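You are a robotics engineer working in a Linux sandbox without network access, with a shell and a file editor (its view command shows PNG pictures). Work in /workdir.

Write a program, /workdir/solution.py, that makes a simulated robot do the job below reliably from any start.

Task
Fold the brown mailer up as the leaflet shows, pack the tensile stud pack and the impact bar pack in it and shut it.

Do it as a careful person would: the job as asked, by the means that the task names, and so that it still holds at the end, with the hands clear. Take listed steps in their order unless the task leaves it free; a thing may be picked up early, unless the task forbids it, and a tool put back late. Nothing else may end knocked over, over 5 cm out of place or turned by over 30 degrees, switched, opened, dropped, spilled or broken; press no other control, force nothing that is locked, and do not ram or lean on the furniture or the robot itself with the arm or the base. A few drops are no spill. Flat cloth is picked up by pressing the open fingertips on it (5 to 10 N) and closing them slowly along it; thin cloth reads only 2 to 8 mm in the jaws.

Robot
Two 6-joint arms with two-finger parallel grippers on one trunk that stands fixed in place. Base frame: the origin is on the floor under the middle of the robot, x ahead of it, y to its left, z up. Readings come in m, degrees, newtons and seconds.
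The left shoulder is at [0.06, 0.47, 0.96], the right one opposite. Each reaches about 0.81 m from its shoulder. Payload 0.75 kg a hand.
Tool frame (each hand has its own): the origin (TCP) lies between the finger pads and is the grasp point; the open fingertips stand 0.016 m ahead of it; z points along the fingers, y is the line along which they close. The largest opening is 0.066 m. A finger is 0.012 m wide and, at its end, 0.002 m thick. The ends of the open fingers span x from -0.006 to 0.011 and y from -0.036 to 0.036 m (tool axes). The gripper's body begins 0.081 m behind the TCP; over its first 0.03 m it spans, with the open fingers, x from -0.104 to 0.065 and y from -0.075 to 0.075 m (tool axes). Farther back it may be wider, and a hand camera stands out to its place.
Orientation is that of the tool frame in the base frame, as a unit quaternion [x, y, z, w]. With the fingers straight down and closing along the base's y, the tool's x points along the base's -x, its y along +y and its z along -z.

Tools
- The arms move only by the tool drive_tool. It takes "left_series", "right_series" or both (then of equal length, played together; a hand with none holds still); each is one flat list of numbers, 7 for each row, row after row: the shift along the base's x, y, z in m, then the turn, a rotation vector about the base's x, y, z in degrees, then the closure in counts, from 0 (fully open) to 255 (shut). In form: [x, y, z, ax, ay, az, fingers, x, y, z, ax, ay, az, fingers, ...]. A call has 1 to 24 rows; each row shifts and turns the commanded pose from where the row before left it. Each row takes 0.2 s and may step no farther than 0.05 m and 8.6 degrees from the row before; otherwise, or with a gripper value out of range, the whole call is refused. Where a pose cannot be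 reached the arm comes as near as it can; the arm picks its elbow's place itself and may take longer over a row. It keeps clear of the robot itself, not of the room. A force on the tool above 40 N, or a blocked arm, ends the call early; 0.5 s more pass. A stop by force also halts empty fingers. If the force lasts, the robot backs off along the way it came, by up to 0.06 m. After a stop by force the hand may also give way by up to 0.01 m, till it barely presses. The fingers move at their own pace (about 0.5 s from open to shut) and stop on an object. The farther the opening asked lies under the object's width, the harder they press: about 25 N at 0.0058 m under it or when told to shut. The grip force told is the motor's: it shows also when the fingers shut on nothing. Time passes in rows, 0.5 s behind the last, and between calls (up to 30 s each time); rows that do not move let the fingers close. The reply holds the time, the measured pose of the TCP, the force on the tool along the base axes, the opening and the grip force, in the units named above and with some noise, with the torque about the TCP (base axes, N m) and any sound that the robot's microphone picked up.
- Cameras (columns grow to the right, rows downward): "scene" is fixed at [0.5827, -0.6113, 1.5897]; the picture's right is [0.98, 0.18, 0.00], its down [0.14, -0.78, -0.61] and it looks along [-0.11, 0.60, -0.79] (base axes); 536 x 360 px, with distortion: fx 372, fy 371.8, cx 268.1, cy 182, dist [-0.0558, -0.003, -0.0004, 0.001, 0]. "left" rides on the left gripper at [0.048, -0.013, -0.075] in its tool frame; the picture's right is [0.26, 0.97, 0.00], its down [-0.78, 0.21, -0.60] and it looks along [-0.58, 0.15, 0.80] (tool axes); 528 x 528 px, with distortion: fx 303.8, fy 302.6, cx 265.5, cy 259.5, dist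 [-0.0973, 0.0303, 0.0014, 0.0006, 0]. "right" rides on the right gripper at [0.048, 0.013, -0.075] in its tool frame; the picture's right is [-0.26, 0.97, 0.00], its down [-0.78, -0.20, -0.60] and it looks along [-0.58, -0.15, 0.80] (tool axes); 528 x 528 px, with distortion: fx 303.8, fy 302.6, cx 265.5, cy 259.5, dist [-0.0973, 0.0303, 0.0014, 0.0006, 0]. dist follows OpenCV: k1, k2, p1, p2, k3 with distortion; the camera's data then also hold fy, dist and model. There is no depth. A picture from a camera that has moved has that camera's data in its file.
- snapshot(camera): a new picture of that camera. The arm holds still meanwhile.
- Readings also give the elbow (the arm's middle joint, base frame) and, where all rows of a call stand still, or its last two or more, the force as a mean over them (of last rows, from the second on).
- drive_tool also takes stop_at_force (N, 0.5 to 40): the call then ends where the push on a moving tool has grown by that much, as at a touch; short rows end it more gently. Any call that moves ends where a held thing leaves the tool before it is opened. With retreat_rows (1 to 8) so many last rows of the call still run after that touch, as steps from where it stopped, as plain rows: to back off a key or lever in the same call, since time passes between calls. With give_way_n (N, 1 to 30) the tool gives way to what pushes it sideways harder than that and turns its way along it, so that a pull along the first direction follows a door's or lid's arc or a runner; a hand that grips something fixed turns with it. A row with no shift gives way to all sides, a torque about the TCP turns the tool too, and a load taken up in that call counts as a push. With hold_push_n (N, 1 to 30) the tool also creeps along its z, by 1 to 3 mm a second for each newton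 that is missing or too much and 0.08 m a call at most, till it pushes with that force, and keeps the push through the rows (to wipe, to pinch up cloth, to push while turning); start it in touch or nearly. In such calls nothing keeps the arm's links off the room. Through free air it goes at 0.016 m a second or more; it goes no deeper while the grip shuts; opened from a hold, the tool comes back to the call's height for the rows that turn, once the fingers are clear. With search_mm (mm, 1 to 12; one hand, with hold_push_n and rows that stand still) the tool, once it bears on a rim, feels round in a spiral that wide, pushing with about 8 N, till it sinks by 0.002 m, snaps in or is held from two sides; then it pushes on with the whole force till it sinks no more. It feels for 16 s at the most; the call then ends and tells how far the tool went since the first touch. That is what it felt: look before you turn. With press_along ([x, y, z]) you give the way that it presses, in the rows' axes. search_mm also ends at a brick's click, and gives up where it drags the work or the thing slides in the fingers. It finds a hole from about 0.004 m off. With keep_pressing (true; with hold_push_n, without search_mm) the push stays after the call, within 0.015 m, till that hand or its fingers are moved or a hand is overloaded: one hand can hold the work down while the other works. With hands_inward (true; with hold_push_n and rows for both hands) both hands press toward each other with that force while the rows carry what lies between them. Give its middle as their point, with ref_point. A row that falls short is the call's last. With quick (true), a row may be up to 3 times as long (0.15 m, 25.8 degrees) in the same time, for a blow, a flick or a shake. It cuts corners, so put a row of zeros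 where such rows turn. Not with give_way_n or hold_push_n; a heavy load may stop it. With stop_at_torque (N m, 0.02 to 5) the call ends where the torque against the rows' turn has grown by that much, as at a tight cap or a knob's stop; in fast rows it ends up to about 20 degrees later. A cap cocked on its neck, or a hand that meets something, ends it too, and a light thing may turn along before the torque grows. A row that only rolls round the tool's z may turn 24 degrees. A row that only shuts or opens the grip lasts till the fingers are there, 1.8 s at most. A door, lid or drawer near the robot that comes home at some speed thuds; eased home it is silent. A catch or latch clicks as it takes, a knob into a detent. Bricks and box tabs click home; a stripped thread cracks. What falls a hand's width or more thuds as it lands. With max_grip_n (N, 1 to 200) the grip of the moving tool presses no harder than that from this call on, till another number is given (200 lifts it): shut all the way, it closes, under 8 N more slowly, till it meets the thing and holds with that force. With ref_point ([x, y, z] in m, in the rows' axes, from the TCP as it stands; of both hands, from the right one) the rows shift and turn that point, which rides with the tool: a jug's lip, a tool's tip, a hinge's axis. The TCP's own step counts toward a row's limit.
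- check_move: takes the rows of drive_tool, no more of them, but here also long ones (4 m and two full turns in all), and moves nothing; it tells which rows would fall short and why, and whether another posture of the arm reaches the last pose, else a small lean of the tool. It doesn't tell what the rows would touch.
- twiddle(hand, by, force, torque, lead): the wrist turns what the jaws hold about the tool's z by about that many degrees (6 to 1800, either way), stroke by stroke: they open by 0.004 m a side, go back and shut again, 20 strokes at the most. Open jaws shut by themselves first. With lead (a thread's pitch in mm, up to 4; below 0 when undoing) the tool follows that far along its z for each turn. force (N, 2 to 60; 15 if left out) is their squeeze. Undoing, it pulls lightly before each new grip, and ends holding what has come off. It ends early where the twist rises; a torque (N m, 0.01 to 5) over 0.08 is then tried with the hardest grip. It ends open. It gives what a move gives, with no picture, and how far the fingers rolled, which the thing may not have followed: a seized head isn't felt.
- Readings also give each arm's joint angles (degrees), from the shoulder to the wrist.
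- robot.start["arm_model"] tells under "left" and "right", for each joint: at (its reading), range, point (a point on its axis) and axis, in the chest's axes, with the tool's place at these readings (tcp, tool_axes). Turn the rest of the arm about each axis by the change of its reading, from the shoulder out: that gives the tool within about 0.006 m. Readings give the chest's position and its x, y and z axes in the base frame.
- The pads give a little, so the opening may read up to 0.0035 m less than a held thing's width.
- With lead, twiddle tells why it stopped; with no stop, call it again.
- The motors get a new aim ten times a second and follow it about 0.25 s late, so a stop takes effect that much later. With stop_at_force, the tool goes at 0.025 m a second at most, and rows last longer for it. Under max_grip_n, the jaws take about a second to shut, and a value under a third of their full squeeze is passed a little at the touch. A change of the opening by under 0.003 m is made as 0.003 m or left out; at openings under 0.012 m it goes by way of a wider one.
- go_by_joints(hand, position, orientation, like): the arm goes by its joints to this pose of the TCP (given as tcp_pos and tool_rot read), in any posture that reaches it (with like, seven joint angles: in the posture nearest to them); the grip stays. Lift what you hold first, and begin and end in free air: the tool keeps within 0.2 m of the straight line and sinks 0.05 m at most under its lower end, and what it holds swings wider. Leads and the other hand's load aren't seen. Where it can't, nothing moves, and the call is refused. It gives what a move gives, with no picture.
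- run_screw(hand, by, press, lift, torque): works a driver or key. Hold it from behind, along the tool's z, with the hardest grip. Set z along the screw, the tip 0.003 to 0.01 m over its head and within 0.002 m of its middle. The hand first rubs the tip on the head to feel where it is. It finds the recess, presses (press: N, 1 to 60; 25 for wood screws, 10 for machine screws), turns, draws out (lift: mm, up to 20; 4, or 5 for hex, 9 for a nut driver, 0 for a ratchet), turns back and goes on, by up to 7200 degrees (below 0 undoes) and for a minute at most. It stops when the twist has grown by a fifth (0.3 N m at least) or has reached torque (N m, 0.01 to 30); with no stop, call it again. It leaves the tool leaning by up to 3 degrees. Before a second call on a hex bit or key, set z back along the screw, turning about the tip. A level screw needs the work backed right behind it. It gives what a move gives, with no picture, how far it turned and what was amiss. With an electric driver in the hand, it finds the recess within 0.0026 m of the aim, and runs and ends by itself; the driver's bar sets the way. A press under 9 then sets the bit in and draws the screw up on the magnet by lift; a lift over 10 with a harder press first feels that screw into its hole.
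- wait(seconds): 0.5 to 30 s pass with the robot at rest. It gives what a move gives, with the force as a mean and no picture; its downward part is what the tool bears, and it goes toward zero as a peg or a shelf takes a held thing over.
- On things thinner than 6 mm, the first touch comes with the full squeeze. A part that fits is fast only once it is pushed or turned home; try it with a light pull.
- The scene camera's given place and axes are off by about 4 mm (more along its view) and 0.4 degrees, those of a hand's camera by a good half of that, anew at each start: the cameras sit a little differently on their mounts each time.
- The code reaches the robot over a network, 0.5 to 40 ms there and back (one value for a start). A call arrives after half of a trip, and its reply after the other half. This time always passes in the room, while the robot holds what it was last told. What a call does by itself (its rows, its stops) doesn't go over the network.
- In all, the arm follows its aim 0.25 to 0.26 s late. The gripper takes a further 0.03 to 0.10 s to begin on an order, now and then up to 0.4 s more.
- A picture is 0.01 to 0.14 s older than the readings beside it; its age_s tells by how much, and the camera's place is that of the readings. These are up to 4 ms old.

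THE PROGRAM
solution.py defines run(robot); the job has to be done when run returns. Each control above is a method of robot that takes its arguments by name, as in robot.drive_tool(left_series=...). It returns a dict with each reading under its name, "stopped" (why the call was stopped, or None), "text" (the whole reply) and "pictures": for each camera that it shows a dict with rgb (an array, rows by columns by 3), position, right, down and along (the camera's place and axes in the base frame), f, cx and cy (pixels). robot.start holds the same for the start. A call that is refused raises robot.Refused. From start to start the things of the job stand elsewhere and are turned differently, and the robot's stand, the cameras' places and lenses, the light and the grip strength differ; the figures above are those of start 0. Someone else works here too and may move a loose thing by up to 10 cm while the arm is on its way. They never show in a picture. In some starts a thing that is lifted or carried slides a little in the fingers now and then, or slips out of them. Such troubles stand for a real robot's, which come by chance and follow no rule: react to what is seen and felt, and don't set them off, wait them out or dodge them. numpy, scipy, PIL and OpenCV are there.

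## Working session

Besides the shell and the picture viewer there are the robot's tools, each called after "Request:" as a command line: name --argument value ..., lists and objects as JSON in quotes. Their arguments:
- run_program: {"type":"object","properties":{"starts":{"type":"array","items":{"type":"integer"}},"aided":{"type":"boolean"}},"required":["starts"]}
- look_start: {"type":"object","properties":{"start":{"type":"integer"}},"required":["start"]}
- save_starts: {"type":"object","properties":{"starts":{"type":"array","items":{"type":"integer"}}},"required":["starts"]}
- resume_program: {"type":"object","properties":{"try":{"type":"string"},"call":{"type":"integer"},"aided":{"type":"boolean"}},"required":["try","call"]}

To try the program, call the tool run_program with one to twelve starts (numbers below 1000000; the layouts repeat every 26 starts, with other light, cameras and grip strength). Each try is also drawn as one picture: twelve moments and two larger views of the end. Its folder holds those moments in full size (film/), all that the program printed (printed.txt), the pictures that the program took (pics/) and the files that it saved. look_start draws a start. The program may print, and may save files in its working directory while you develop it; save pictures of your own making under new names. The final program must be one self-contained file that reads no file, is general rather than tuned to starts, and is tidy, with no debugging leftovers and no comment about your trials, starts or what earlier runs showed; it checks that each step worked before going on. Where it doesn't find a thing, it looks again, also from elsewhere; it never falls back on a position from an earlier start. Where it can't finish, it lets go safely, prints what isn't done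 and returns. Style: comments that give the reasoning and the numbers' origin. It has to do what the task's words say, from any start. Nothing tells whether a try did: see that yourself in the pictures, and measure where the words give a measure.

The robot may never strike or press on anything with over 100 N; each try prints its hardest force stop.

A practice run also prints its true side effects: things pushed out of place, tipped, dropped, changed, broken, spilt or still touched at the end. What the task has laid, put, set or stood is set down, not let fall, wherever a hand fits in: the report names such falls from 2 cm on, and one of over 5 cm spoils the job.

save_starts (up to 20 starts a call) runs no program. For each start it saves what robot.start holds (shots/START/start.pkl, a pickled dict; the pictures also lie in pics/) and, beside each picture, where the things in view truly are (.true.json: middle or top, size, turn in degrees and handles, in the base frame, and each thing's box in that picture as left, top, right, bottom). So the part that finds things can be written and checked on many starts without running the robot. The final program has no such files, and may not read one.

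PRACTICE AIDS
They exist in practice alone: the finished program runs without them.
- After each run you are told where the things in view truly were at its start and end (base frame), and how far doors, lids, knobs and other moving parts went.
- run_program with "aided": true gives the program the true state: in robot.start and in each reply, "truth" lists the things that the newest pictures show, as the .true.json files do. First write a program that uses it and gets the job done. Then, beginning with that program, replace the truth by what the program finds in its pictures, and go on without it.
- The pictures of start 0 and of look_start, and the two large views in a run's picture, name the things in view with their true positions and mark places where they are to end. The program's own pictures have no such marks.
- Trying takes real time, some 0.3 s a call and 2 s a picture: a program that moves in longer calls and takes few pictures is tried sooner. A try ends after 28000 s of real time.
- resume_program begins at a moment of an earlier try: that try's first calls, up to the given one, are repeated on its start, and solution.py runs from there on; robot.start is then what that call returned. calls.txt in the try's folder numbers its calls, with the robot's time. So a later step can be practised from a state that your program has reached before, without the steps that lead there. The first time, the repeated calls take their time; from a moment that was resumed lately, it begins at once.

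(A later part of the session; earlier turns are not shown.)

```bash
cd /workdir && cat dev/geo.py dev/bot.py
```

```text
import numpy as np, cv2, pickle, json
from scipy.spatial.transform import Rotation as Rot
from scipy.optimize import least_squares
np.set_printoptions(precision=2, suppress=True, linewidth=200)
EX,EY,EZ=np.eye(3)
def unit(v):
    v=np.asarray(v,float); return v/np.linalg.norm(v)
def rv(R): return np.degrees(Rot.from_matrix(R).as_rotvec())
def rot(v): return Rot.from_rotvec(np.radians(v)).as_matrix()
def pose(R=np.eye(3),p=(0,0,0)):
    T=np.eye(4); T[:3,:3]=R; T[:3,3]=p; return T
def inv(T): return pose(T[:3,:3].T,-T[:3,:3].T@T[:3,3])
def ap(T,P): return np.asarray(P,float)@T[:3,:3].T+T[:3,3]
def about(p,v):
    R=rot(v); p=np.asarray(p,float); return pose(R,p-R@p)
def frame(z,y):
    z=unit(z); y=np.asarray(y,float); y=unit(y-z*(y@z)); return np.column_stack([np.cross(y,z),y,z])
DOWN=frame([0,0,-1],[0,1,0])

THICK=2.8
def mirror(half): return half+[(-x,y) for x,y in half[::-1]]
def build_panels():
    P={}
    def add(n,parent,hp,d,poly): P[n]=dict(parent=parent,at=np.array([*hp,0.]),axis=np.cross([*d,0.],EZ),out=np.array([*d,0.]),poly=np.array(poly,float))
    add('base',None,(0,0),(1,0),mirror([(98.3,-61.5),(98.3,61.5)]))
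    add('front','base',(0,-61.5),(0,-1),mirror([(95.3,-61.5),(95.3,-120.4),(10.5,-120.4),(9.1,-115.2),(5.3,-111.3)])+[(0,-110)][:0])
    add('back','base',(0,61.5),(0,1),mirror([(95.3,61.5),(95.3,120.6)]))
    add('lid','back',(0,120.6),(0,1),mirror([(87.3,120.6),(87.3,240.1)]))
    add('tuck','lid',(0,240.1),(0,1),mirror([(82.5,240.1),(82.5,270.6),(80.8,279),(76.1,286.2),(68.9,290.9),(60.5,292.6)]))
    for s,k in((-1,'L'),(1,'R')):
        f=lambda poly,t=1:[(s*x,t*y) for x,y in poly]
        ear=[(94.9,64.3),(149,64.3),(152.5,68),(152.5,102.5),(128,116.5),(94.9,118.7)]
        add('fear'+k,'front',(s*94.9,-90),(s,0),f(ear,-1))
        add('bear'+k,'back',(s*94.9,90),(s,0),f(ear))
        add('outer'+k,'base',(s*98.3,0),(s,0),f([(98.3,-63),(157.4,-63),(157.4,63),(98.3,63)]))
        add('top'+k,'outer'+k,(s*157.4,0),(s,0),f([(157.4,-59.7),(164.1,-59.7),(164.1,59.7),(157.4,59.7)]))
        add('inner'+k,'top'+k,(s*164.1,0),(s,0),f([(164.1,-59.7),(221.7,-56.5),(221.7,56.5),(164.1,59.7)]))
        add('wing'+k,'lid',(s*87,180),(s,0),f([(87,123),(100,125),(110,131.5),(120,142.5),(130,157.5),(137.2,173),(137.2,215.8),(87,233.7)]))
    return P
PANELS=build_panels(); NAMES=list(PANELS); HINGES=NAMES[1:]
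SLOTS=[np.array([(s*89.6,t*19.6),(s*93.7,t*19.6),(s*93.7,t*44.8),(s*89.6,t*44.8)]) for s in(-1,1) for t in(-1,1)]
def panel_poses(B,ang):
    T={'base':B}
    for n in HINGES:
        p=PANELS[n]; T[n]=T[p['parent']]@about(p['at'],p['axis']*ang.get(n,0.))
    return T
class Cam:
    def __init__(s,pic):
        s.rgb=pic['rgb']; R=np.column_stack([pic['right'],pic['down'],pic['along']]); U,_,V=np.linalg.svd(R)
        s.T0=pose(U@V,np.array(pic['position'])*1000); s.T=s.T0.copy()
        s.K=np.array([[pic['f'],0,pic['cx']],[0,pic.get('fy',pic['f']),pic['cy']],[0,0,1.]]); s.dist=np.array(pic.get('dist',np.zeros(5)),float)
    def px(s,P):
        Q=ap(inv(s.T),P); z=np.maximum(Q[...,2],1e-3); x=Q[...,0]/z; y=Q[...,1]/z; r=x*x+y*y; k1,k2,p1,p2,k3=s.dist
        r=np.minimum(r,2.5); g=1+k1*r+k2*r*r+k3*r**3
        return np.stack([s.K[0,0]*(x*g+2*p1*x*y+p2*(r+2*x*x))+s.K[0,2],s.K[1,1]*(y*g+p1*(r+2*y*y)+2*p2*x*y)+s.K[1,2]],-1)
    def rays(s,uv):
        q=cv2.undistortPoints(np.asarray(uv,float).reshape(-1,1,2),s.K,s.dist).reshape(-1,2)
        return np.c_[q,np.ones(len(q))]@s.T[:3,:3].T
def flat_samples(step=5.):
    out=[]
    def free(m,n,me):
        q=m+n*1.2
        return not any(cv2.pointPolygonTest(p['poly'].astype(np.float32),tuple(q),True)>-3 for k,p in PANELS.items() if k!=me)
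    for name,p in PANELS.items():
        poly=p['poly']; sg=np.sign(cv2.contourArea(poly.astype(np.float32),True))
        for a,b in zip(poly,np.roll(poly,-1,0)):
            L=np.linalg.norm(b-a); t=(b-a)/L; n=sg*np.array([t[1],-t[0]]); k=max(1,int(L/step))
            for u in (np.arange(k)+.5)/k:
                m=a+u*(b-a)
                if free(m,n,name) and not(name[:5]=='inner' and abs(n[0])>.9 and 18<abs(m[1])<47): out.append((*m,*n))
    for poly in SLOTS:
        sg=-np.sign(cv2.contourArea(poly.astype(np.float32),True))
        for a,b in zip(poly,np.roll(poly,-1,0)):
            L=np.linalg.norm(b-a); t=(b-a)/L; n=sg*np.array([t[1],-t[0]]); k=max(1,int(L/step))
            for u in (np.arange(k)+.5)/k: out.append((*(a+u*(b-a)),*n))
    return np.array(out)
FLAT=flat_samples()
def samp(im,uv): return cv2.remap(im,uv[...,0].astype(np.float32),uv[...,1].astype(np.float32),cv2.INTER_LINEAR,borderMode=cv2.BORDER_REPLICATE)
def fit_flat(c,B,ranges=(40,30,20,12,8,5,3,3),dbg=None):
    im=cv2.GaussianBlur(c.rgb.astype(np.float32),(0,0),0.7); S=im.sum(2)
    red=(im[...,0]-0.5*im[...,1]-0.5*im[...,2]); card=red/(S/3+8)
    h,w=S.shape
    for rg in ranges:
        N=np.c_[FLAT[:,2:],0*FLAT[:,0]]@B[:3,:3].T; P=ap(B,np.c_[FLAT[:,:2],0*FLAT[:,0]])
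        side=np.einsum('ij,ij->i',c.T[:3,3]-P,N)>0
        P=P+np.where(side,-1,1)[:,None]*THICK/2*B[:3,2]
        u=c.px(P); t=c.px(P+np.cross(N,B[:3,2]))-u; t/=np.linalg.norm(t,axis=1)[:,None]; n=np.c_[t[:,1],-t[:,0]]
        n*=np.sign(np.einsum('ij,ij->i',c.px(P+N)-u,n))[:,None]
        o=np.arange(-rg-3,rg+3.01,.5); U=u[:,None]+o[None,:,None]*n[:,None]
        pc=samp(card,U); pr=samp(red if rg<6 else card,U); ps=samp(S,U)
        g=pr[:,:-2]-pr[:,2:]; ok=(pc[:,:-12]>0.17)&(pc[:,12:]<0.1)&(ps[:,12:]>0.28*ps[:,:-12])
        g=g[:,5:-5]*ok; k=g.argmax(1); i=np.arange(len(k)); kk=np.clip(k,1,g.shape[1]-2)
        gw=np.stack([g[i,kk-1],g[i,kk],g[i,kk+1]],1); d=o[6:-6][kk]+.5*np.clip((gw[:,0]-gw[:,2])/(2*(gw[:,0]-2*gw[:,1]+gw[:,2])-1e-9),-1,1)
        good=(g[i,k]>0)&(u>4).all(1)&(u[:,0]<w-5)&(u[:,1]<h-5)
        Pg,ng,tg=P[good],n[good],u[good]+d[good,None]*n[good]; T=c.T.copy()
        def res(x):
            c.T=pose(rot(x[3:])@T[:3,:3],T[:3,3]+x[:3])
            return np.r_[np.einsum('ij,ij->i',c.px(Pg)-tg,ng),(c.T[:3,3]-c.T0[:3,3])/10*rg/5,rv(c.T[:3,:3]@c.T0[:3,:3].T)/4*rg/5]
        r=least_squares(res,np.zeros(6),loss='cauchy',f_scale=max(.5,rg/6)); e=res(r.x)[:-6]
    if dbg is not None:
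        v=c.rgb[:,:,::-1].copy()
        for q in np.clip(c.px(P),-9,999): cv2.circle(v,(int(round(q[0])),int(round(q[1]))),0,(255,0,0),-1)
        for q,ee in zip(tg,e): cv2.circle(v,(int(round(q[0])),int(round(q[1]))),1,(0,255,0) if abs(ee)<1 else (0,0,255),-1)
        dbg.append(v)
    return (abs(e)<1).sum(),np.median(abs(e)),(P[good],ng,tg,e,good)
class Chain:
    def __init__(s,m,chest=(0,0,960.)):
        j=[0,1,3,4,5,6]; s.at=np.array(m['at'])[j]; s.lim=np.array(m['range'])[j]
        s.pt=np.array(m['point'])[j]*1000+chest; s.ax=np.array([unit(m['axis'][k]) for k in j])
        U,_,V=np.linalg.svd(np.array(m['tool_axes']).T); s.T0=pose(U@V,np.array(m['tcp'])*1000+chest)
    def fk(s,q,full=False):
        T=np.eye(4); pts=[]; axs=[]
        for p,a,d in zip(s.pt,s.ax,q-s.at):
            pts.append(ap(T,p)); axs.append(T[:3,:3]@a); T=T@about(p,a*d)
        return (T@s.T0,np.array(pts),np.array(axs)) if full else T@s.T0
    def jac(s,q):
        T,p,a=s.fk(q,True); return T,np.vstack([np.cross(a,T[:3,3]-p).T*np.pi/180,a.T])
    def ik(s,T,q):
        q=np.array(q,float)
        for _ in range(60):
            A,J=s.jac(q); e=np.r_[(T-A)[:3,3],rv(T[:3,:3]@A[:3,:3].T)]
            if abs(e).max()<1e-3: break
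            d=np.linalg.solve(J.T@J+1e-4*np.eye(6),J.T@e); q+=d/max(1,abs(d).max()/15)
        return q,abs(e).max()
    def grav(s,q):
        T,p,a=s.fk(q,True); u=unit(p[2]-p[1])
        L=[(p[1]+226*u-24*np.cross(a[1],u),.8,1),(p[2]+(p[4]-p[2])*.49,1.11,2),(ap(T,[0,0,-106]),1.12,5)]
        return sum(np.einsum('ij,ij->i',np.cross(c-p,-EZ*9.81e-3*m),a)*(np.arange(6)<=last) for c,m,last in L)
HANDS=('left','right'); JI=[0,1,3,4,5,6]
SHORT={'front wall':'front','back wall':'back','lid':'lid','tuck flap':'tuck'}
for s_,k_ in(('left','L'),('right','R')):
    SHORT.update({s_+' front ear':'fear'+k_,s_+' back ear':'bear'+k_,s_+' outer wall':'outer'+k_,s_+' wall top':'top'+k_,s_+' inner wall':'inner'+k_,s_+' lid wing':'wing'+k_})
TIP=np.array([4.5,0,16.]); DELTA=np.array([.2,.85,.55,.25,.15,.4])
KP=np.array([1.45,4.6,4.3,.5,1.25,.2])
SH={'left':np.array([60,470,960.]),'right':np.array([60,-470,960.])}
LOGF=open('log.txt','w')
def log(*a): print(*a,file=LOGF,flush=True)
def interp(A,B,u): return pose(rot(rv(B[:3,:3]@A[:3,:3].T)*u)@A[:3,:3],A[:3,3]+u*(B-A)[:3,3])
def at(p,z,y,tip=TIP):
    R=frame(z,y); return pose(R,np.asarray(p,float)-R@tip)
def dirn(az,el):
    a,e=np.radians([az,el]); return np.array([np.cos(a)*np.cos(e),np.sin(a)*np.cos(e),-np.sin(e)])
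def cnt(w): return float(np.clip(255*(1-w/66),0,255))
def hor(az): return dirn(az,0)
SAG=np.array([0,.118,.132,.36,.36,0]); F0=np.array([.305,.219,.391,.111,.096,.324]); F1=np.array([0,.4,.11,.3,.26,0])
class Stop(Exception): pass
class Arm:
    pt=TIP
    def __init__(s,h,st):
        s.h=h; s.ch=Chain(st['arm_model'][h]); s.off=np.zeros(6); s.s=np.zeros(6); s.read(st)
        s.cmd=s.Tr.copy(); s.qd=s.q.copy(); s.qc=s.q.copy(); s.g=0; s.HE=inv(s.Tr)@Cam(st['pictures'][h]).T0; s.he=np.eye(4)
        s.x=np.c_[np.zeros(6),np.ones(6)]; s.P=np.tile(np.diag([.2**2,.15**2]),(6,1,1)); s.f=np.zeros(3); s.qh=s.q.copy(); s.run=np.zeros(6); s.way=0.; s.fr=F0
    def read(s,r):
        h=s.h; s.Tr=pose(Rot.from_quat(r[h+'_tool_rot']).as_matrix(),np.array(r[h+'_tcp_pos'])*1000)
        q=np.array(r[h+'_joint angles'])[JI]; A,J=s.ch.jac(q); W=np.array([10,10,10,15,15,15.])
        e=np.r_[(s.Tr-A)[:3,3],rv(s.Tr[:3,:3]@A[:3,:3].T)]*W; J=J*W[:,None]
        s.q=q+np.linalg.solve(J.T@J+900*np.eye(6),J.T@e); s.F=np.array(r[h+'_contact_force']); s.w=r[h+'_grip_width']*1000
    @property
    def T(s): return s.ch.fk(s.q+s.off)
    @property
    def width(s): return 66*(1-s.g/255)
    @property
    def goal(s): return s.ch.fk(s.qd+s.off)
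    @property
    def force(s):
        T,p,a=s.ch.fk(s.q+s.off,True); J=np.cross(a,ap(T,s.pt)-p)/1000; W=1/(KP*np.array([.15,.5,.4,.3,.25,.3]))
        return s.f+np.linalg.lstsq(J*W[:,None],KP*(s.qd-s.q)*W,rcond=None)[0]
    def row(s,T):
        q,e=s.ch.ik(T,s.qd+s.off); q=q-s.off
        if e>.5 or (q<s.ch.lim[:,0]+1).any() or (q>s.ch.lim[:,1]-1).any(): raise RuntimeError(f'{s.h} unreachable {T[:3,3]} {q} {e}')
        return s.rowq(q)
    def rowq(s,q):
        d=q-s.qh; mv=abs(d)>[.03,.03,.04,.1,.1,.2]; sg=np.where(mv,np.sign(d),s.s)
        s.run=np.where(sg==s.s,s.run,0)+abs(d)*mv; s.s=sg; s.qh=np.where(mv,q,s.qh); s.way+=abs(q-s.qd)[:5].max(); s.qd=q; return s.send()
    def send(s):
        T,p,a=s.ch.fk(s.qd+s.off,True); push=np.einsum('ij,j->i',np.cross(a,ap(T,s.pt)-p),s.f)/1000/KP
        sag=-SAG*s.ch.grav(s.qd+s.off); s.fr=s.s*(F0+F1*abs(sag+push*SAG*KP))
        s.qc=s.qd+sag+s.x[:,0]+s.fr*s.x[:,1]+push; C=s.ch.fk(s.qc); r=[*((C-s.cmd)[:3,3]/1000),*rv(C[:3,:3]@s.cmd[:3,:3].T),s.g]; s.cmd=C; return r
    def learn(s):
        A,G=s.T,s.goal; e=np.linalg.norm(ap(A,TIP)-ap(G,TIP)); er=np.linalg.norm(rv(A[:3,:3]@G[:3,:3].T))
        if e>4 or er>1.8: log('resync',s.h,round(e,1),round(er,1)); s.cmd=s.ch.fk(s.qc+s.q-s.qd); s.qh=s.q.copy(); s.run*=0; return
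        s.P[:,0,0]+=min(s.way,60)*.0005+.0002; s.way=0.
        for j in np.where(s.run>.3)[0]:
            H=np.array([1,s.fr[j]]); K=s.P[j]@H/(H@s.P[j]@H+[.09,.1,.15,.2,.17,.22][j]**2); s.x[j]+=K*np.clip(s.qd[j]-s.q[j],-.8,.8); s.P[j]-=np.outer(K,H@s.P[j])
        s.qh=s.q.copy(); s.run*=0
class Bot:
    holder=None; things={}
    def __init__(s,robot,state=None):
        s.r=robot; s.truth={}; s.ang={}; s.shots=[]; s.hist=[]; s.errs=[]; s.n=0; s.states={}
        if state: s.A,s.n,s.truth,s.ang,s.B0,s.holder=(*state,None)[:6]
        else: s.A={h:Arm(h,robot.start) for h in HANDS}
        s.L,s.R=s.A['left'],s.A['right']; s.take(robot.start,0)
    def take(s,r,n=1):
        s.n+=n
        if 'left_tcp_pos' in r:
            for a in s.A.values(): a.read(r)
        s.fresh=[]
        for t in r.get('truth',[]):
            s.truth[t['name']]=t; k=SHORT.get(t['name'][13:])
            if k: s.ang[k]=t['now']; s.fresh.append(k)
        odd=[l for l in r['text'].split('\n') if not any(k in l for k in('stops so far','time:','_tcp_pos','_tool_rot','_contact_force','_mean force','_ft_torque','_grip_','_joint angles','_elbow','joints allow','chest ','taken'))]
        if odd and n: log('  ODD',s.n,odd)
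        return r
    def mark(s,name):
        s.states[name]=pickle.dumps(([dict(vars(a),ch=vars(a.ch)) for a in s.A.values()],s.n,s.truth,s.ang,s.B0,s.holder)); pickle.dump(s.states,open('states.pkl','wb')); log('MARK',name,'call',s.n)
    @staticmethod
    def restore(robot,run,name):
        D,*rest=pickle.loads(pickle.load(open(f'/workdir/runs/{run}/states.pkl','rb'))[name]); A={}
        for d in D:
            a=Arm.__new__(Arm); vars(a).update(d); a.ch=Chain.__new__(Chain); vars(a.ch).update(d['ch']); A[a.h]=a
        return Bot(robot,(A,*rest))
    def B(s):
        m=s.truth['brown mailer']; c=np.array(m['centre'])*1000+[0,0,.4]; return pose(rot([0,0,m['yaw']]),c)
    def snap(s,c):
        r=s.take(s.r.snapshot(camera=c)); cam=Cam(r['pictures'][c])
        if c in s.A: a=s.A[c]; cam.q=a.q.copy(); cam.T=a.T@a.he@a.HE
        return cam
    def drive(s,rows,**kw):
        A=np.array(list(rows.values()),float); k=np.maximum(np.linalg.norm(A[...,:3],axis=2)/.049,np.linalg.norm(A[...,3:6],axis=2)/8.5).max(0).astype(int)+1
        A[...,:6]/=k[:,None]; rows=dict(zip(rows,np.repeat(A,k,1))); n=k.sum()
        for i in range(0,n,24):
            r=s.take(s.r.drive_tool(**{h+'_series':[float(x) for row in rr[i:i+24] for x in row] for h,rr in rows.items()},**kw))
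            if 'out of reach' in r['text']: raise Stop()
            if r['stopped']:
                log('STOP',s.n,r['stopped']); print('STOP',r['stopped'][:90])
                for a in s.A.values(): a.cmd=a.Tr.copy(); a.qd=a.q.copy(); a.qh=a.q.copy(); a.f=np.zeros(3); a.run*=0
                raise Stop()
        for h in rows: a=s.A[h]; s.hist.append((s.n,h,a.qc.copy(),a.qd.copy(),a.q.copy(),a.s.copy()))
        return r
    def go(s,left=None,right=None,v=150.,w=30.,hold=0,g={},free=True,**kw):
        P={h:[t if isinstance(t,tuple) else (t,None,None) for t in (T if isinstance(T,list) else [T])] for h,T in(('left',left),('right',right)) if T is not None}
        m=max(len(p) for p in P.values()); P={h:p+[p[-1]]*(m-len(p)) for h,p in P.items()}; rows={h:[] for h in P}
        for h in P: s.A[h].g=g.get(h,s.A[h].g)
        for k in range(m):
            S={h:s.A[h].goal for h in P}
            n=max(1,*[int(np.ceil(max(np.linalg.norm(ap(P[h][k][0],TIP)-ap(S[h],TIP))/v,np.linalg.norm(rv(P[h][k][0][:3,:3]@S[h][:3,:3].T))/w)*5-1e-6)) for h in P])
            for h in P:
                a=s.A[h]; T,f,wd=P[h][k]; f0,g0=a.f,a.g; E=pose(p=a.pt)
                for u in (np.arange(n)+1)/n:
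                    if f is not None: a.f=f0+u*(s.B0[:3,:3]@np.array(f,float)-f0)
                    if wd is not None: a.g=g0+u*(cnt(wd)-g0)
                    rows[h].append(a.row(interp(S[h]@E,T@E,u)@inv(E)))
                    if s.holder and s.holder[0] not in P:
                        o=s.A[s.holder[0]]; o.f=-EZ*s.holder[1]-.7*a.f*[1,1,0]; rows.setdefault(o.h,[]).append(o.send())
        for h in rows: rows[h]+=[[0]*6+[s.A[h].g]]*hold
        r=s.drive(rows,**kw)
        if free:
            for h in P: a=s.A[h]; s.errs.append(ap(a.T,TIP)-ap(a.goal,TIP)); a.learn()
        return r
    def settle(s,*hands,tol=1.2,n=3):
        for _ in range(n):
            H=[h for h in hands if np.linalg.norm(ap(s.A[h].T,TIP)-ap(s.A[h].goal,TIP))>tol]
            if not H: break
            s.drive({h:[s.A[h].rowq(s.A[h].qd)] for h in H})
            for h in H: a=s.A[h]; a.run+=.3*(a.run>0); a.learn()
    def sync(s,h):
        a=s.A[h]; T=pose(p=[0,0,10])@a.Tr; s.take(s.r.go_by_joints(hand=h,position=[float(x) for x in T[:3,3]/1000],orientation=[float(x) for x in Rot.from_matrix(T[:3,:3]).as_quat()]))
        a.cmd=T; a.qd=a.q.copy(); a.qh=a.q.copy()
    def press(s,h,f,n=3):
        a=s.A[h]; f0=a.f; rows=[]
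        for k in range(n): a.f=f0+(s.B0[:3,:3]@np.array(f,float)-f0)*(k+1)/n; rows.append(a.send())
        return s.drive({h:rows})
    def grip(s,h,g,n=3,**kw):
        s.A[h].g=g; return s.drive({h:[[0]*6+[g]]*n},**kw)
    def tip(s,h,tip=None): return ap(inv(s.B0)@s.A[h].T,s.A[h].pt if tip is None else tip)
    def say(s,tag,*names,hands=HANDS):
        m=s.truth['brown mailer']; d=ap(inv(s.B0),np.array(m['centre'])*1000)
        log(s.n,tag,*[f'{h[0]} tip {s.tip(h).round(1)} err {(s.tip(h)-ap(inv(s.B0)@s.A[h].goal,s.A[h].pt)).round(1)} P {(s.B0[:3,:3].T@s.A[h].force).round(1)}' for h in hands],'box',d.round(0),m['yaw'],m['tilt'],*[f"{n}={s.ang.get(n)}{'' if n in s.fresh else '?'}" for n in names])
    def calibrate(s,h,views):
        a=s.A[h]; B=s.B0; D=[]
        for T in views:
            s.go(**{h:T},hold=3); c=s.snap(h); n,e,(P,ng,tg,ee,_)=fit_flat(c,B); k=abs(ee)<1.2
            log('cal',h,n,round(e,2),a.q.round(0))
            if n>60 and e<.45: D.append((c,P[k],ng[k],tg[k]))
            def res(x):
                o=[]
                for c,P,n,t in D:
                    c.T=a.ch.fk(c.q+x[:6])@pose(rot(x[9:12]),x[6:9])@a.HE; o.append(np.einsum('ij,ij->i',c.px(P)-t,n))
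                return np.r_[np.concatenate(o)/3,x[:6]/[1,1,1,3,3,3],x[6:9]/1.5,x[9:12]/.2]
            if D:
                r=least_squares(res,np.zeros(12)); a.off=r.x[:6]; a.he=pose(rot(r.x[9:]),r.x[6:9]); log('  ',r.x,'rms',(3*r.fun[:-12].std()).round(2))
def calib_views(b,h):
    B=b.B0; out=[]
    for pb,tilt,lean,roll in ([((20,10,200),0,0,0),((40,0,130),-10,20,40),((20,-30,130),15,-20,-30),((-20,40,110),25,5,-70)] if h=='left' else [((0,-30,200),10,0,0),((0,-70,130),30,20,50),((30,-60,130),30,-20,-50),((0,-30,130),35,5,80)]):
        p=ap(B,pb); d=unit((p-SH[h])*[1,1,0]); side=np.cross(EZ,d)
        for t in range(tilt,70,5):
            T=pose(rot(-side*t+d*lean)@frame(-EZ,side)@rot([0,0,roll]),p); q,e=b.A[h].ch.ik(T,[50,30,70,0,60,0])
            if e<.1 and q[2]>40: break
        out.append(T)
    return out
PARK={'left':pose(DOWN,[330,300,1020]),'right':pose(DOWN,[330,-300,1020])}
def begin(robot):
    b=Bot(robot); b.B0=b.B(); b.sync('left'); b.sync('right'); b.go(**PARK)
    for h in HANDS: b.calibrate(h,calib_views(b,h)); b.go(**{h:PARK[h]})
    b.snap('scene'); b.mark('cal'); return b
```

```bash
cd /workdir && cat dev/plan2.py dev/ops.py dev/off.py /tmp/t.py
```

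```text
def spin(axis,deg):
    K=np.cross(np.eye(3),axis); t=np.radians(deg)[...,None,None]; return np.eye(3)+np.sin(t)*K+(1-np.cos(t))*(K@K)
def arc(c,r,th,out,up=EZ,off=0.):
    t=np.radians(th); e=np.cos(t)*out+np.sin(t)*up; n=np.sin(t)*out-np.cos(t)*up; return np.asarray(c,float)+r*e+off*n
def place(x,y,yaw): return pose(rot([0,0,yaw]),[x,y,741.4])
class Reach:
    def __init__(s,ch):
        T,p,a=ch.fk(np.zeros(6),True); s.ch=ch; s.S=p[1]; s.a=a; s.R0=T[:3,:3]; s.w=ap(inv(T),p[4]); s.er=np.cross(a[1],EZ)
        s.L=np.linalg.norm([p[2]-p[1],p[4]-p[2]],axis=1); s.p0=[np.arctan2(-d[2],d@s.er) for d in(p[2]-p[1],p[4]-p[2])]
        s.E=np.column_stack([a[3],a[4],np.cross(a[3],a[4])])
    def __call__(s,T):
        W=T[:,:3,:3]@s.w+T[:,:3,3]; d=W-s.S; x,y=d@s.er,d@s.a[1]; az=np.degrees(np.arctan2(y,x)); r=np.hypot(x,y); D=np.hypot(r,d[:,2]); l1,l2=s.L
        pit=np.arctan2(-d[:,2],r); p1=pit-np.arccos(np.clip((D*D+l1*l1-l2*l2)/(2*D*l1),-1,1)); p2=pit+np.arccos(np.clip((D*D+l2*l2-l1*l1)/(2*D*l2),-1,1))
        q2=np.degrees(p1-s.p0[0]); q23=np.degrees(p2-s.p0[1]); A=spin(EZ,az); M=s.E.T@np.swapaxes(A@spin(s.a[1],q23),1,2)@T[:,:3,:3]@s.R0.T@s.E
        q=np.column_stack([az*s.a[0][2],q2,q23-q2,*np.degrees([np.arctan2(M[:,1,0],-M[:,2,0]),np.arccos(np.clip(M[:,0,0],-1,1)),np.arctan2(M[:,0,1],M[:,0,2])])])
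        elbow=s.S+l1*(np.cos(p1)[:,None]*(A@s.er)-np.sin(p1)[:,None]*EZ)
        return q,W,elbow,l1+l2-D
FINGER=np.array([(4.5,1.5,12,4),(4.5,4,-2,9),(2,9,-22,15),(-12,13,-46,15),(12,13,-46,15),(0,13,-66,20)],float)
BODY=np.array([(0,y,-88,24) for y in(-56,-20,20,56)]+[(48,0,-77,22),(-45,0,-108,30),(-78,0,-108,30),(0,0,-120,34),(0,0,-160,36),(0,0,-200,36)],float)
FOREARM=np.array([.17,.34,.5,.67,.84,1]); RAD=np.r_[FINGER[:,3],FINGER[:,3],BODY[:,3],[32]*6]; NF=2*len(FINGER)
BOXES=np.array([(0,0,-87.5,25,75,12.5),(45,0,-77,20,28,15),(-64.5,0,-110,39.5,28,29.5),(0,0,-165,32,36,65)],np.float32)
CORNERS=np.array([(x,y,16.) for x in(0,9.5) for y in(-2,2)])
def balls(a,T,w):
    q,W,E,slack=Reach(a.ch)(T); F=FINGER[:,:3]+[0,w/2,0]; C=np.vstack([F,F*[1,-1,1],BODY[:,:3]])
    return np.concatenate([C@np.swapaxes(T[:,:3,:3],1,2)+T[:,None,:3,3],W[:,None]+(E-W)[:,None]*FOREARM[:,None]],1),q,slack
def gap_box(P,T,half,rad=RAD):
    d=abs((P-T[:3,3])@T[:3,:3])-half; return np.linalg.norm(np.maximum(d,0),axis=-1)+np.minimum(d.max(-1),0)-rad
def hand_gaps(T,w,P):
    """least distances of the points P from the fingers and from the gripper's body, for each pose"""
    if not len(P): return np.full((2,len(T)),99.)
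    R=T[:,:3,:3].astype(np.float32); P=(P-T[0,:3,3]).astype(np.float32); o=np.einsum('ni,nij->jn',T[:,:3,3]-T[0,:3,3],T[:,:3,:3]).astype(np.float32)
    x,y,z=[R[:,:,k]@P.T-o[k][:,None] for k in range(3)]; y=abs(y); t=y-np.float32(w/2); a=16-z; f=np.maximum(-t,-a)
    for g in((t-2-.39*a)/1.073,(x-10-.27*a)/1.036,(-x-.5-.42*a)/1.085,np.maximum(t,abs(x))-27,a-97): np.maximum(f,g,out=f)
    body=np.min([np.maximum(np.maximum(abs(x-c[0])-c[3],y-c[4]),abs(z-c[2])-c[5]).min(1) for c in BOXES],0)
    return np.array([f.min(1),body])
def panel_points(poly,step=7.,grid=16.):
    P=[a+(b-a)*u for a,b in zip(poly,np.roll(poly,-1,0)) for u in np.arange(0,1,1/np.ceil(np.linalg.norm(b-a)/step))]; lo,hi=poly.min(0),poly.max(0)
    P+=[(x,y) for x in np.arange(lo[0]+grid/2,hi[0],grid) for y in np.arange(lo[1]+grid/2,hi[1],grid) if cv2.pointPolygonTest(poly.astype(np.float32),(x,y),True)>4]
    return np.c_[P,np.zeros(len(P))]
CLOUD={n:panel_points(p['poly']) for n,p in PANELS.items()}
def card(B,ang,names=HINGES):
    T=panel_poses(np.eye(4),ang); P=np.vstack([np.zeros((0,3))]+[ap(T[n],CLOUD[n]) for n in names]); return ap(B,P[P[:,2]>4])
PLATE=(pose(p=[30,0,810]),np.array([150,600,20.]))
EASY=dict(reach=30,limit=12,wrist=20,plate=25,table=15,things=25,hands=35,body=25,finger=9,touch=12)
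def penalty(m): return sum(10*(np.maximum(1-v/EASY[k],0))**2+100*(v<0) for k,v in m.items())
def margins(b,h,T,w,cloud,touch=(),avoid=None,keep=None,things=None):
    a=b.A[h]; P,q,slack=balls(a,T,w); lim=a.ch.lim; qq=q-a.off
    m=dict(reach=slack-12,limit=np.minimum(qq-lim[:,0],lim[:,1]-qq).min(1)-3,wrist=q[:,4]-10,plate=gap_box(P,*PLATE).min(1)-3,table=(P[:,NF:,2]-RAD[NF:]).min(1)-b.B0[2,3])
    things=list(b.things.values()) if things is None else things
    if things: m['things']=np.min([gap_box(P,*t).min(1) for t in things],0)
    k=np.arange(len(T))
    def prune(n):
        nonlocal k,m,P
        if keep is not None and len(k)>n: i=np.argsort(penalty(m)+keep[k])[:n]; k=k[i]; P=P[i]; m={n_:v[i] for n_,v in m.items()}
    prune(1500)
    if avoid is None: o=b.A[OTHER[h]]; avoid=swept(o,[(o.goal,o.width)])
    if len(avoid):
        Q=P.reshape(-1,3); d=np.sqrt(np.maximum((Q*Q).sum(1)[:,None]+(avoid[:,:3]**2).sum(1)-2*Q@avoid[:,:3].T,0))-avoid[:,3]; m['hands']=(d.min(1).reshape(len(P),-1)-RAD).min(1)
    prune(900); f,body=hand_gaps(T[k],w,cloud)-1.4; ft,bt=hand_gaps(T[k],w,touch)-1.4
    m.update(finger=f,body=np.minimum(body,bt)-2,touch=ft+12)
    return m,q[k],k
OTHER=dict(left='right',right='left')
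def swept(a,poses):
    S=np.vstack([np.c_[balls(a,T[None],w)[0][0],RAD] for T,w in poses]); return S[np.unique(np.round(S/[14,14,14,6]),axis=0,return_index=True)[1]]
def all_orientations(top=72,step=9,roll=15):
    R=[]
    for l in range(0,top+1,step):
        n=max(1,round(360*np.sin(np.radians(l))/step))
        for az in np.arange(n)*360/n: R.append(rot(hor(az+90)*l)@spin(EZ,np.arange(0,360,roll))@DOWN)
    return np.concatenate(R)
ANY=all_orientations()
def tilted(out,lean,side,flip): return rot(np.cross(EZ,out)*lean)@rot(out*side)@frame(-EZ,out*flip)
class At:
    """one waypoint with its choice of tool orientations, in the box frame"""
    def __init__(s,p,R=ANY,w=0.,pt=TIP,n=None,cost=0.,ang={},touch=(),skip=(),back=0.,f=(0,0,0),things=None):
        s.R=R=np.asarray(R); s.w=w; s.ang=ang; s.touch=touch; s.skip=skip; s.f=np.asarray(f,float); s.things=things; s.cost=cost+np.zeros(len(R)); s.pt=np.broadcast_to(np.asarray(pt,float),(len(R),3))
        s.p=np.asarray(p,float)-back*R[:,:,2]
        if n is not None: s.p=s.p-np.outer((np.einsum('nij,kj,i->nk',R,CORNERS-TIP,n)).max(1),n)
        s.T=np.tile(np.eye(4),(len(R),1,1)); s.T[:,:3,:3]=R; s.T[:,:3,3]=s.p-np.einsum('nij,nj->ni',R,s.pt); s.B=None
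class Way:
    """the chosen pose of a waypoint"""
    def __init__(s,at,i,B): s.T=B@at.T[i]; s.R=at.R[i]; s.p=at.p[i]; s.pt=at.pt[i]; s.w=at.w; s.f=at.f; s.ang=at.ang; s.i=i
def plan(b,h,S,tag='',avoid=None,extra=(),turn=30.,stiff=1.,strict=True):
    """the chain of orientations through the waypoints S that keeps best clear and turns least"""
    L=[]
    for s in S:
        B=b.B0 if s.B is None else s.B; ang={**b.ang,**s.ang}; names=[n for n in HINGES if n not in s.touch and n not in s.skip]
        m,q,k=margins(b,h,B@s.T,s.w,np.vstack([card(B,ang,names),*extra]),card(B,ang,s.touch),avoid,s.cost,s.things); c=penalty(m)+s.cost[k]; R=s.R[k].reshape(-1,9); prev=None
        if L:
            c0,q0,R0=L[-1][:3]; d=np.degrees(np.arccos(np.clip((R@R0.T-1)/2,-1,1))); dq=np.max([abs(q[:,j,None]-q0[:,j]) for j in(3,5)],0)
            t=c0+stiff*(d/12)**2+(dq/40)**2+200*((d>turn)|(dq>60)); prev=t.argmin(1); c=c+t.min(1)
        L.append((c,q,R,prev,k,m,B))
    i=L[-1][0].argmin(); total=L[-1][0][i]; out=[]; low={}
    for s,(c,q,R,prev,k,m,B) in zip(S[::-1],L[::-1]):
        out.insert(0,Way(s,k[i],B)); out[0].q=q[i]
        for n,v in m.items(): low[n]=min(low.get(n,99),v[i])
        if prev is not None: i=prev[i]
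    log('plan',tag,h,round(total),{k:round(v) for k,v in low.items() if v<EASY[k]*.8}); b.last=total
    if strict and total>=100+10*len(S): raise Stop()
    return out
def travel(b,h,T,w=None,v=45.,extra=()):
    a=b.A[h]; rc=Reach(a.ch); q0=a.qd+a.off; q1=a.ch.ik(T,rc(T[None])[0][0])[0]; cloud=np.vstack([card(b.B0,b.ang),*extra]); w0=a.width; w=w0 if w is None else w; best=None
    def lifted(T,z,pull):
        p=T[:3,3]; return rc(pose(T[:3,:3],p+[0,0,z]+pull*unit((SH[h]-p)*[1,1,0]))[None])[0][0]
    for cost,z,pull in((0,0,0),(1,60,0),(2,60,80),(2.5,130,40),(3,130,140),(4,200,120),(4.5,60,200),(5,260,200)):
        K=[q0,q1] if z==0 else [q0,lifted(a.goal,z,pull),lifted(T,z,pull),q1]; Q=[]
        for qa,qb in zip(K,K[1:]):
            n=int(np.ceil((abs(qb-qa)*[1.9,1.9,1.5,1.2,1.2,1]).max()/(v/5)*1.3+1e-6)); Q+=list(qa+(qb-qa)*((np.arange(n)+1)/n)[:,None])
        m,*_=margins(b,h,np.array([a.ch.fk(q) for q in Q]),max(w,w0),cloud); m['body']=np.minimum(m['body'],m.pop('finger')); m['floor']=0*m['body']; del m['floor']; c=penalty(m).max()+cost
        if not best or c<best[0]: best=(c,Q,m)
        if best[0]<=cost+.5: break
    if best[0]>8: log('travel',h,{k:round(x.min()) for k,x in best[2].items() if x.min()<EASY[k]*.6})
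    a.g=cnt(w); rows=[]
    for q in best[1]:
        q=q-a.off; A,C=a.ch.fk(a.qd),a.ch.fk(q); n=int(max(np.linalg.norm((A-C)[:3,3])/40,np.linalg.norm(rv(A[:3,:3].T@C[:3,:3]))/7))+1; qa=a.qd
        rows+=[a.rowq(qa+(q-qa)*(k+1)/n) for k in range(n)]
    b.drive({h:rows}); a.learn()
V=lambda *a:np.array(a,float); O=np.zeros(3)
def face(ang,name,u,v,off=THICK/2):
    """point on a panel's outer face, and the direction that folds it; u,v are the flat blank's coordinates"""
    T=panel_poses(np.eye(4),ang)[name]; return ap(T,[u,v,-off]),T[:3,2]
def ear_way(b,name,top=172,r=43,h=26):
    sx=1 if name[-1]=='R' else -1; sy=1 if name[0]=='b' else -1; wall='back' if sy>0 else 'front'; f0=b.ang[name]; S=[]
    def at(t,gap=0,**k):
        ang={name:t,wall:b.ang[wall]+np.interp(t,[f0,f0+30,90,110],[0,6,6,0])}; p,n=face(ang,name,sx*(94.9+r),sy*(61.5+h))
        return At(p-n*gap,n=n,ang=ang,f=n*1.4*(gap==0),**k)
    S=[at(f0,9,back=60),at(f0,9,back=25),at(f0,9)]+[at(t,touch=(name,)) for t in np.r_[np.linspace(f0+12,top-8,8),top]]
    return S
def hold_way(b,spots,toward,lean=25):
    c=np.linalg.norm(-ANY[:,:2,2]-np.sin(np.radians(lean))*hor(toward)[:2],axis=1)*4+100*(ANY[:,2,2]>-.7); k=c<50
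    R=np.tile(ANY[k],(len(spots),1,1)); p=np.repeat([(*q,1.4) for q in spots],k.sum(),0); c=np.tile(c[k],len(spots))
    return [At(p,R,n=-EZ,cost=c,back=z) for z in(70,0)]
# offline helper: b = Bot on a saved start without a robot
import sys,pickle,json,os,time,numpy as np
os.makedirs('/tmp/dry',exist_ok=True); os.chdir('/tmp/dry')
for f in('geo','bot','plan2','ops'): exec(open(f'/workdir/dev/{f}.py').read())
def log(*a): print(*a)
class Fake: pass
def bot(n=4):
    r=Fake(); r.start=pickle.load(open(f'/workdir/shots/{n}/start.pkl','rb')); b=Bot(r); b.ang={n:0. for n in HINGES}
    for h,a in b.A.items(): a.qd=Reach(a.ch)(PARK[h][None])[0][0]
    return b
def show(W):
    for w in W:
        z=-w.R[:,2]; print('   ',w.p.round(),'lean',round(np.degrees(np.arccos(z[2]))),'az',round(np.degrees(np.arctan2(z[1],z[0]))),'camx',w.R[:,0].round(1),'q',w.q.round())
exec(open('/workdir/dev/off.py').read())
b=bot(); b.B0=place(345,90,-90); b.ang.update(back=70,lid=-22,front=73)
for n in('bearR','fearR','bearL','fearL'):
    h='right' if n[-1]=='R' else 'left'; sx=1 if h=='right' else -1; t=time.time()
    W=plan(b,h,ear_way(b,n),n,avoid=(),strict=False); 
    if n[0]=='b': show(W[2::2])
    H=plan(b,OTHER[h],hold_way(b,[(-sx*55,0)],90+90*sx),'hold',avoid=swept(b.A[h],[(w.T,w.w) for w in W]),strict=False); show(H[1:]); b.ang[n]=90; print(time.time()-t)
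```

```bash
cd /workdir && cat dev/prim.py
```

```text
def orient(lean,az): return hand((0,0,0),lean,az)[:3,:3]
def tilted(out,lean,side,flip):
    """jaws along out; the hand leans sideways within the pads' plane, then outward"""
    return rot(np.cross(EZ,out)*lean)@rot(out*side)@frame(-EZ,out*flip)
def low_corner(R,ys,z=16.):
    """the lowest of the fingertip's corners, among the tool y values given"""
    C=np.array([(x,y,z) for x in(0,9.5) for y in ys]); zz=C@R[2]; return C[zz<zz.min()+.3].mean(0)
def sides(pref=0,span=40,k=.15): return [(k*abs(d),(pref+d,f)) for d in range(-span,span+1,10) for f in(1,-1) if abs(pref+d)<=45]
class Hand:
    def __init__(s,b,h): s.b=b; s.h=h; s.a=b.A[h]; s.names=()
    def T(s,p,R,pt=None): return s.b.B0@pose(R,np.asarray(p,float)-R@(s.a.pt if pt is None else np.asarray(pt,float)))
    @property
    def p(s): return s.b.tip(s.h)
    @property
    def R(s): return (inv(s.b.B0)@s.a.goal)[:3,:3]
    @property
    def aim(s): return ap(inv(s.b.B0)@s.a.goal,s.a.pt)
    @property
    def F(s): return s.b.B0[:3,:3].T@s.a.force
    def go(s,*W,**k): return s.b.go(**{s.h:list(W)},**k)
    def to(s,p,R=None,f=None,w=None,v=40,free=False,**k): return s.go((s.T(p,s.R if R is None else R),f,w),v=v,free=free,**k)
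    def say(s,t,snap=False):
        if snap: s.b.snap('scene')
        s.b.say(t+f' w={s.a.w:.0f}',*s.names,hands=[s.h])
    def choose(s,make,options,card=(),tag='',ang={}): return choose(s.b,s.h,make,options,slabs(s.b.B0,{**s.b.ang,**ang},card),tag)
    def arrive(s,p,R,w,pt=TIP,d=None,back=10):
        s.a.pt=np.asarray(pt,float); p=np.asarray(p,float); d=(0,0,70) if d is None else d
        travel(s.b,s.h,s.T(p+d,R),w); s.go(s.T(p+unit(d)*back,R),v=80); s.b.settle(s.h)
    def leave(s,d=(0,0,70)):
        if s.b.holder and s.b.holder[0]==s.h: s.b.holder=None
        s.go((s.T(s.aim,s.R),(0,0,0),None),s.T(s.aim+unit(d)*15,s.R),s.T(s.aim+d,s.R),v=80)
    def home(s): travel(s.b,s.h,PARK[s.h])
    def hold(s,p,toward,lean,w,f=16,card=('back','lid')):
        def R_(a,l,flip): return tilted(hor(a+90),0,l,flip)
        o=s.choose(lambda *o:[(s.T((*p,z),R_(*o),TIP),w) for z in(2,70)],[(abs(da)*.15+abs(dl)*1.,(toward+da,lean+dl,fl)) for da in range(-60,61,15) for dl in(-15,-10,-5,0,5) for fl in(1,-1)],card,'hold')
        R=R_(*o); s.arrive((*p,1.4),R,w,low_corner(R,[0])); s.to((*p,1.4),v=25); s.to((*p,1.4),f=(0,0,-f),hold=1); s.b.holder=(s.h,f); s.say('hold')
    def trace(s,W,fmax=10,gain=.8,v=30,w=20,extra=None,tag='',snap=()):
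        """W: (T,f,w); the load that the model lacks is learnt from the joints' deflection"""
        x=np.zeros(3) if extra is None else extra
        for i,(T,f,wd) in enumerate(W):
            f=np.zeros(3) if f is None else np.asarray(f,float); t=f+x; t=t*min(1,fmax/(np.linalg.norm(t)+1e-9))
            s.go((T,t,wd),v=v,w=w,free=False); x=t-f+gain*(s.F-t); s.say(f'{tag}{i}',i in snap)
        return x
    def pry(s,c,out,r,top,fn,ft,card=('back','lid')):
        """friction lift: open jaws, the outer finger's pad on the edge, r from the hinge point c"""
        c=np.asarray(c,float); e=c+out*r-[0,0,1.4]
        side,flip=s.choose(lambda side,flip:[(s.T(p,tilted(out,8,side,flip),(4.5,34*flip,16)),66) for p in(e+out*6+EZ*70,e+out*6,arc(c,r,top,out))],sides(),card,'pry')
        R0=tilted(out,8,side,flip); s.arrive(e-out*6+EZ*2.8,R0,66,low_corner(R0,[34*flip]),back=6); s.b.snap('scene')
        s.to(e-out*6,f=(0,0,-2),v=20,hold=1); z=s.p[2]; s.say('top'); e[2]=z-2.8
        s.go((s.T(e-out*6+EZ*7,R0),(0,0,0),None),s.T(e+out*5+EZ*7,R0),v=30,free=False); s.to(e+out*5,f=(0,0,-1),v=15,hold=1); s.say('down')
        s.to(e-out*1.5,f=-out*ft*.6-EZ*1.5,v=15,hold=1); s.say('push'); e=s.p; s.to(e,f=-out*ft-EZ*1,hold=1); e=s.p; s.say('push2')
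        c=e-out*r
        s.go(*[(s.T(arc(c,r,t,out),R0),-arc((0,0,0),ft*np.interp(t,[25,50],[1,.6]),t,out)+arc((0,0,0),fn*min(1,t/12),t+90,out),None) for t in np.linspace(4,top,6)],v=45,free=False)
        d=s.p-c; s.say(f'pry r={np.hypot(d@out,d[2]):.1f}')
        s.go(*[(s.T(arc(c,r+d,t,out),R0),(0,0,0),None) for d,t in((3,top-5),(12,top*.6))],v=40,free=False); s.leave(); s.say('pried',True)
    def front(s,x=38,top=143):
        b=s.b; s.names=('front',); c=np.array([x,-61.5,0]); out=-EY
        s.pry(c,out,58.9,51,3.4,15); b.mark('pried')
        t0=b.ang['front']; e=arc(c,58.9,t0,out); p=np.array([x,e[1]-3,max(e[2]-14,2)]); w=32; A=(t0+5,35,50,65,80,95,110,120,130,top-5,top)
        def make(side,flip):
            O=tilted(out,20,side,flip); pt=low_corner(O,[(w/2+.5)*flip])
            return [(s.T(p,O,pt),w)]+[(s.T(arc(c,46,t,out,off=1.4),O,pt),w) for t in A]
        side,flip=s.choose(make,sides(),tag='sweep'); O=tilted(out,20,side,flip)
        s.arrive(p,O,w,low_corner(O,[(w/2+.5)*flip]),back=0); s.say('under')
        W=[(s.T(arc(c,58.9,t,out,off=1.4)-arc((0,0,0),13,max(70,t),out),O),arc((0,0,0),4.3,max(t,80)+90,out),None) for t in A]
        s.trace(W,fmax=14,tag='sweep',snap=(len(A)-1,))
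        s.go(*[(s.T(arc(c,46,t,out,off=1.4),O),arc((0,0,0),4.3*max(t-75,0)/75,t+90,out),None) for t in(125,100,75,55)],v=50,free=False); s.leave((0,-20,70)); s.say('end',True)
    def ear(s,name,top=170,h=24,r=43):
        b=s.b; sx=1 if name[-1]=='R' else -1; sy=1 if name[0]=='b' else -1; wall='back' if sy>0 else 'front'; s.names=(name,wall); th=b.ang[wall]; f0=b.ang[name]
        out=sx*EX; up=arc((0,0,0),1,th+90,sy*EY); c=arc((sx*94.9,sy*61.5,0),h,th,sy*EY); A=np.r_[f0-24,np.arange(f0+15,top-12,25),top-5,top]
        def make(l0,dy,az):
            P=[(s.T(arc(c,r,t,out,up,4),orient((sx*np.interp(t,[90,170],[l0,10]),dy+sy*np.interp(t,[0,90,170],[5,0,-10])),az),TIP),0) for t in A]
            return [(pose(p=b.B0[:3,:3]@[sx*45,0,50])@P[0][0],0)]+P
        o=s.choose(make,[(abs(l0-35)*.4+abs(dy)*.4,(l0,dy,az)) for l0 in(38,45) for dy in(0,-10,10) for az in range(-180,180,30)],('lid','tuck','wingL','wingR'),name)
        P=make(*o); T=inv(b.B0)@P[1][0]; s.arrive(ap(T,TIP),T[:3,:3],0,d=(sx*45,0,50),back=0); s.say('behind')
        s.trace([(T,arc((0,0,0),1.4,t+90,out,up),None) for (T,_),t in zip(P[2:],A[1:])],fmax=5,v=50,w=30,tag=name,snap=(len(A)-2,))
        s.go(*[(T,(0,0,0),None) for T,_ in P[-2:-7:-1]],v=70,free=False); s.leave((sx*35,0,70)); s.say('end',True)
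    def brace(s,k,f=12):
        '''two fingers on the sloping tops of the ears of side k turn both walls upright'''
        b=s.b; sx=1 if k=='R' else -1; out=sx*EX; s.names=('front','back','fear'+k,'bear'+k); u,h=46,47.6
        def spot(wall,sy,th): return arc((sx*94.9,sy*61.5,0),h,th,sy*EY,off=-u)
        def make(l,flip):
            R=tilted(out,l,0,flip); lo=min((0,9.5),key=lambda x:R[2,0]*x); P=[]
            for t in(-1,0,.3,.6,1):
                f,k_=[spot(n,sy,b.ang[n]+max(t,0)*(92-b.ang[n])) for n,sy in(('front',-1),('back',1))]; w=k_[1]-f[1]-5
                Rr=rot([np.degrees(np.arctan2(*(k_-f)[[2,1]])),0,0])@R; pt=np.array([lo+(3.3 if lo else -5.1),0,4])
                P.append((s.T((f+k_)/2+(t<0)*np.array([sx*25,0,50]),Rr,pt),min(w,66)))
            return P,pt
        o=s.choose(lambda *o:make(*o)[0],[(abs(l-60)*.4,(l,f)) for l in(45,52,60,67) for f in(1,-1)],('lid','wing'+k,'inner'+k),'brace'); P,pt=make(*o); T=inv(b.B0)@P[1][0]
        s.arrive(ap(T,pt),T[:3,:3],P[1][1],pt,d=(sx*25,0,50),back=8); s.say('over',True)
        for (T,w),F in zip(P[1:],(2,5,8,f)): s.go((T,(0,0,-F),w),v=20,hold=2,free=False); s.say('brace')
        s.say('braced',True); b.holder=(s.h,f)
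    def side(s,k):
        b=s.b; sx=1 if k=='R' else -1; out=sx*EX; s.names=N=('outer'+k,'top'+k,'inner'+k); C=np.array([sx*98.3,0,0])
        if sum(b.ang[n] for n in N)<12: s.pry(out*157.4,out,64.3,51,2.2,10); b.mark('pried'+k)
        s.names=N+('fear'+k,'bear'+k,'front','back')
        def chain(o,t,i,d,off=0.): return arc(C+arc((0,0,0),59.1,o,out)+arc((0,0,0),6.7,o+t,out),d,o+t+i,out,off=off)
        o0,t0,i0=[b.ang[n] for n in N]
        def S(o,t,i,l,w,m=20):
            d=o+t+i; f=110-l
            return (chain(o,t,i,57.6,1.4)-arc((0,0,0),m,f,out) if d<f else chain(o,t,i,57.6-m,1.4)),l,w,arc((0,0,0),1.6,max(d,f)+90,out)
        K=[S(o0,t0,i0,27,0,15)]+[S(o,t,i0+8,l,w,m) for o,t,l,w,m in((12,t0+8,30,0,15),(27,32,36,0,16),(45,38,40,0,18),(60,38,38,8,20),(75,38,32,26,20),(90,38,25,44,20))]+[S(93,t,10,l,w,m) for t,l,w,m in((50,20,56,19),(65,16,58,18),(80,12,56,18))]
        for i,l in((25,8),(40,4),(55,0),(68,0),(78,0)):
            p=chain(91,86,i,40,1.4); K.append((p,l,(103-sx*p[0])/np.cos(np.radians(l))-2,None))
        def make(side,flip): return [(s.T(p,tilted(out,l,side,flip),(4.5,-flip*(w/2+2),16)),w) for p,l,w,f in K]
        side,flip=s.choose(make,sides(),('lid','tuck','wing'+k),'side'); P=make(side,flip); T=inv(b.B0)@P[0][0]; pt=np.array([4.5,-2*flip,16])
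        s.arrive(ap(T,pt)+out*6,T[:3,:3],0,pt,back=0); s.say('under')
        s.trace([(P[0][0],-out*3,0),(P[1][0],-out*3+EZ,0),(P[2][0],-out*2.5+EZ*.5,0)],gain=0,tag='lift'); x=s.trace([(T,k_[3],w) for (T,w),k_ in zip(P,K)][3:10],fmax=6,tag='up',snap=(3,6)); b.mark('over'+k)
        s.a.pt=TIP; s.trace([(T,None,w) for T,w in P[10:]],fmax=8,tag='down',snap=(0,2,4),v=20,w=12); b.mark('down'+k)
        b.grip(s.h,255,4); s.say('pinch',True); b.mark('pinch'+k); b.grip(s.h,cnt(26)); s.say('open'); s.leave((0,0,90)); s.say('end',True)
def shift(b,target,spots,n=9):
    B=b.B0; H={h:Hand(b,h) for h in HANDS}; way=max(np.linalg.norm(ap(target,(*p,0))-ap(B,(*p,0))) for p in spots.values()); k=int(way/25)+1
    Bs=[interp(B,target,u) for u in np.linspace(0,1,k+1)]; G={}
    for h,s in H.items():
        p=(*spots[h],1.4); toward=180 if h=='left' else -45
        def make(a,l,az): return [(X@hand(np.add(p,[0,0,z]),l*hor(a)[:2],az),0) for X,z in((B,70),(B,0),(Bs[k//2],0),(target,0),(target,70))]
        a,l,az=choose(b,h,make,[(abs(da)*.05+abs(l-15)*.3,(toward+da,l,az)) for da in range(-60,61,30) for l in(15,5,25,35) for az in range(-180,180,45)],[c for X in(B,) for c in slabs(X,b.ang,('lid','tuck','wingL','wingR'))],'shift',False)
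        R=orient(l*hor(a)[:2],az); s.arrive(p,R,0,low_corner(R,[0])); s.to(p,v=25); s.to(p,f=(0,0,-n),hold=1); G[h]=inv(B)@s.T((*spots[h],s.p[2]),R)
    x={h:np.zeros(3) for h in H}
    for X0,X in zip(Bs,Bs[1:]):
        W={}
        for h,s in H.items():
            d=B[:3,:3].T@(ap(X,(*spots[h],0))-ap(X0,(*spots[h],0))); f=.35*n*d/max(np.linalg.norm(d),4)+x[h]-EZ*n
            W[h]=[(interp(X0,X,.15)@G[h],f,None),(X@G[h],f,None)]
        b.go(**W,v=40,free=False)
        for h,s in H.items(): x[h]=np.clip(x[h]+.5*(s.F-B[:3,:3].T@s.a.f)*[1,1,0],-2,2)
        b.say('shift')
    for h,s in H.items(): s.a.qd=s.a.q.copy()
    b.go(**{h:[(s.a.goal,(0,0,-n),None),(s.a.goal,(0,0,0),None),pose(p=[0,0,15])@s.a.goal,pose(p=[0,0,70])@s.a.goal] for h,s in H.items()},v=80)
    b.snap('scene'); b.B0=b.B(); D=inv(target)@b.B0; log('shifted',D[:2,3],rv(D[:3,:3])[2])
def place(x,y,yaw): return pose(rot([0,0,yaw]),[x,y,741.4])

def run(robot):
    try: main(robot)
    except Stop: pass
```

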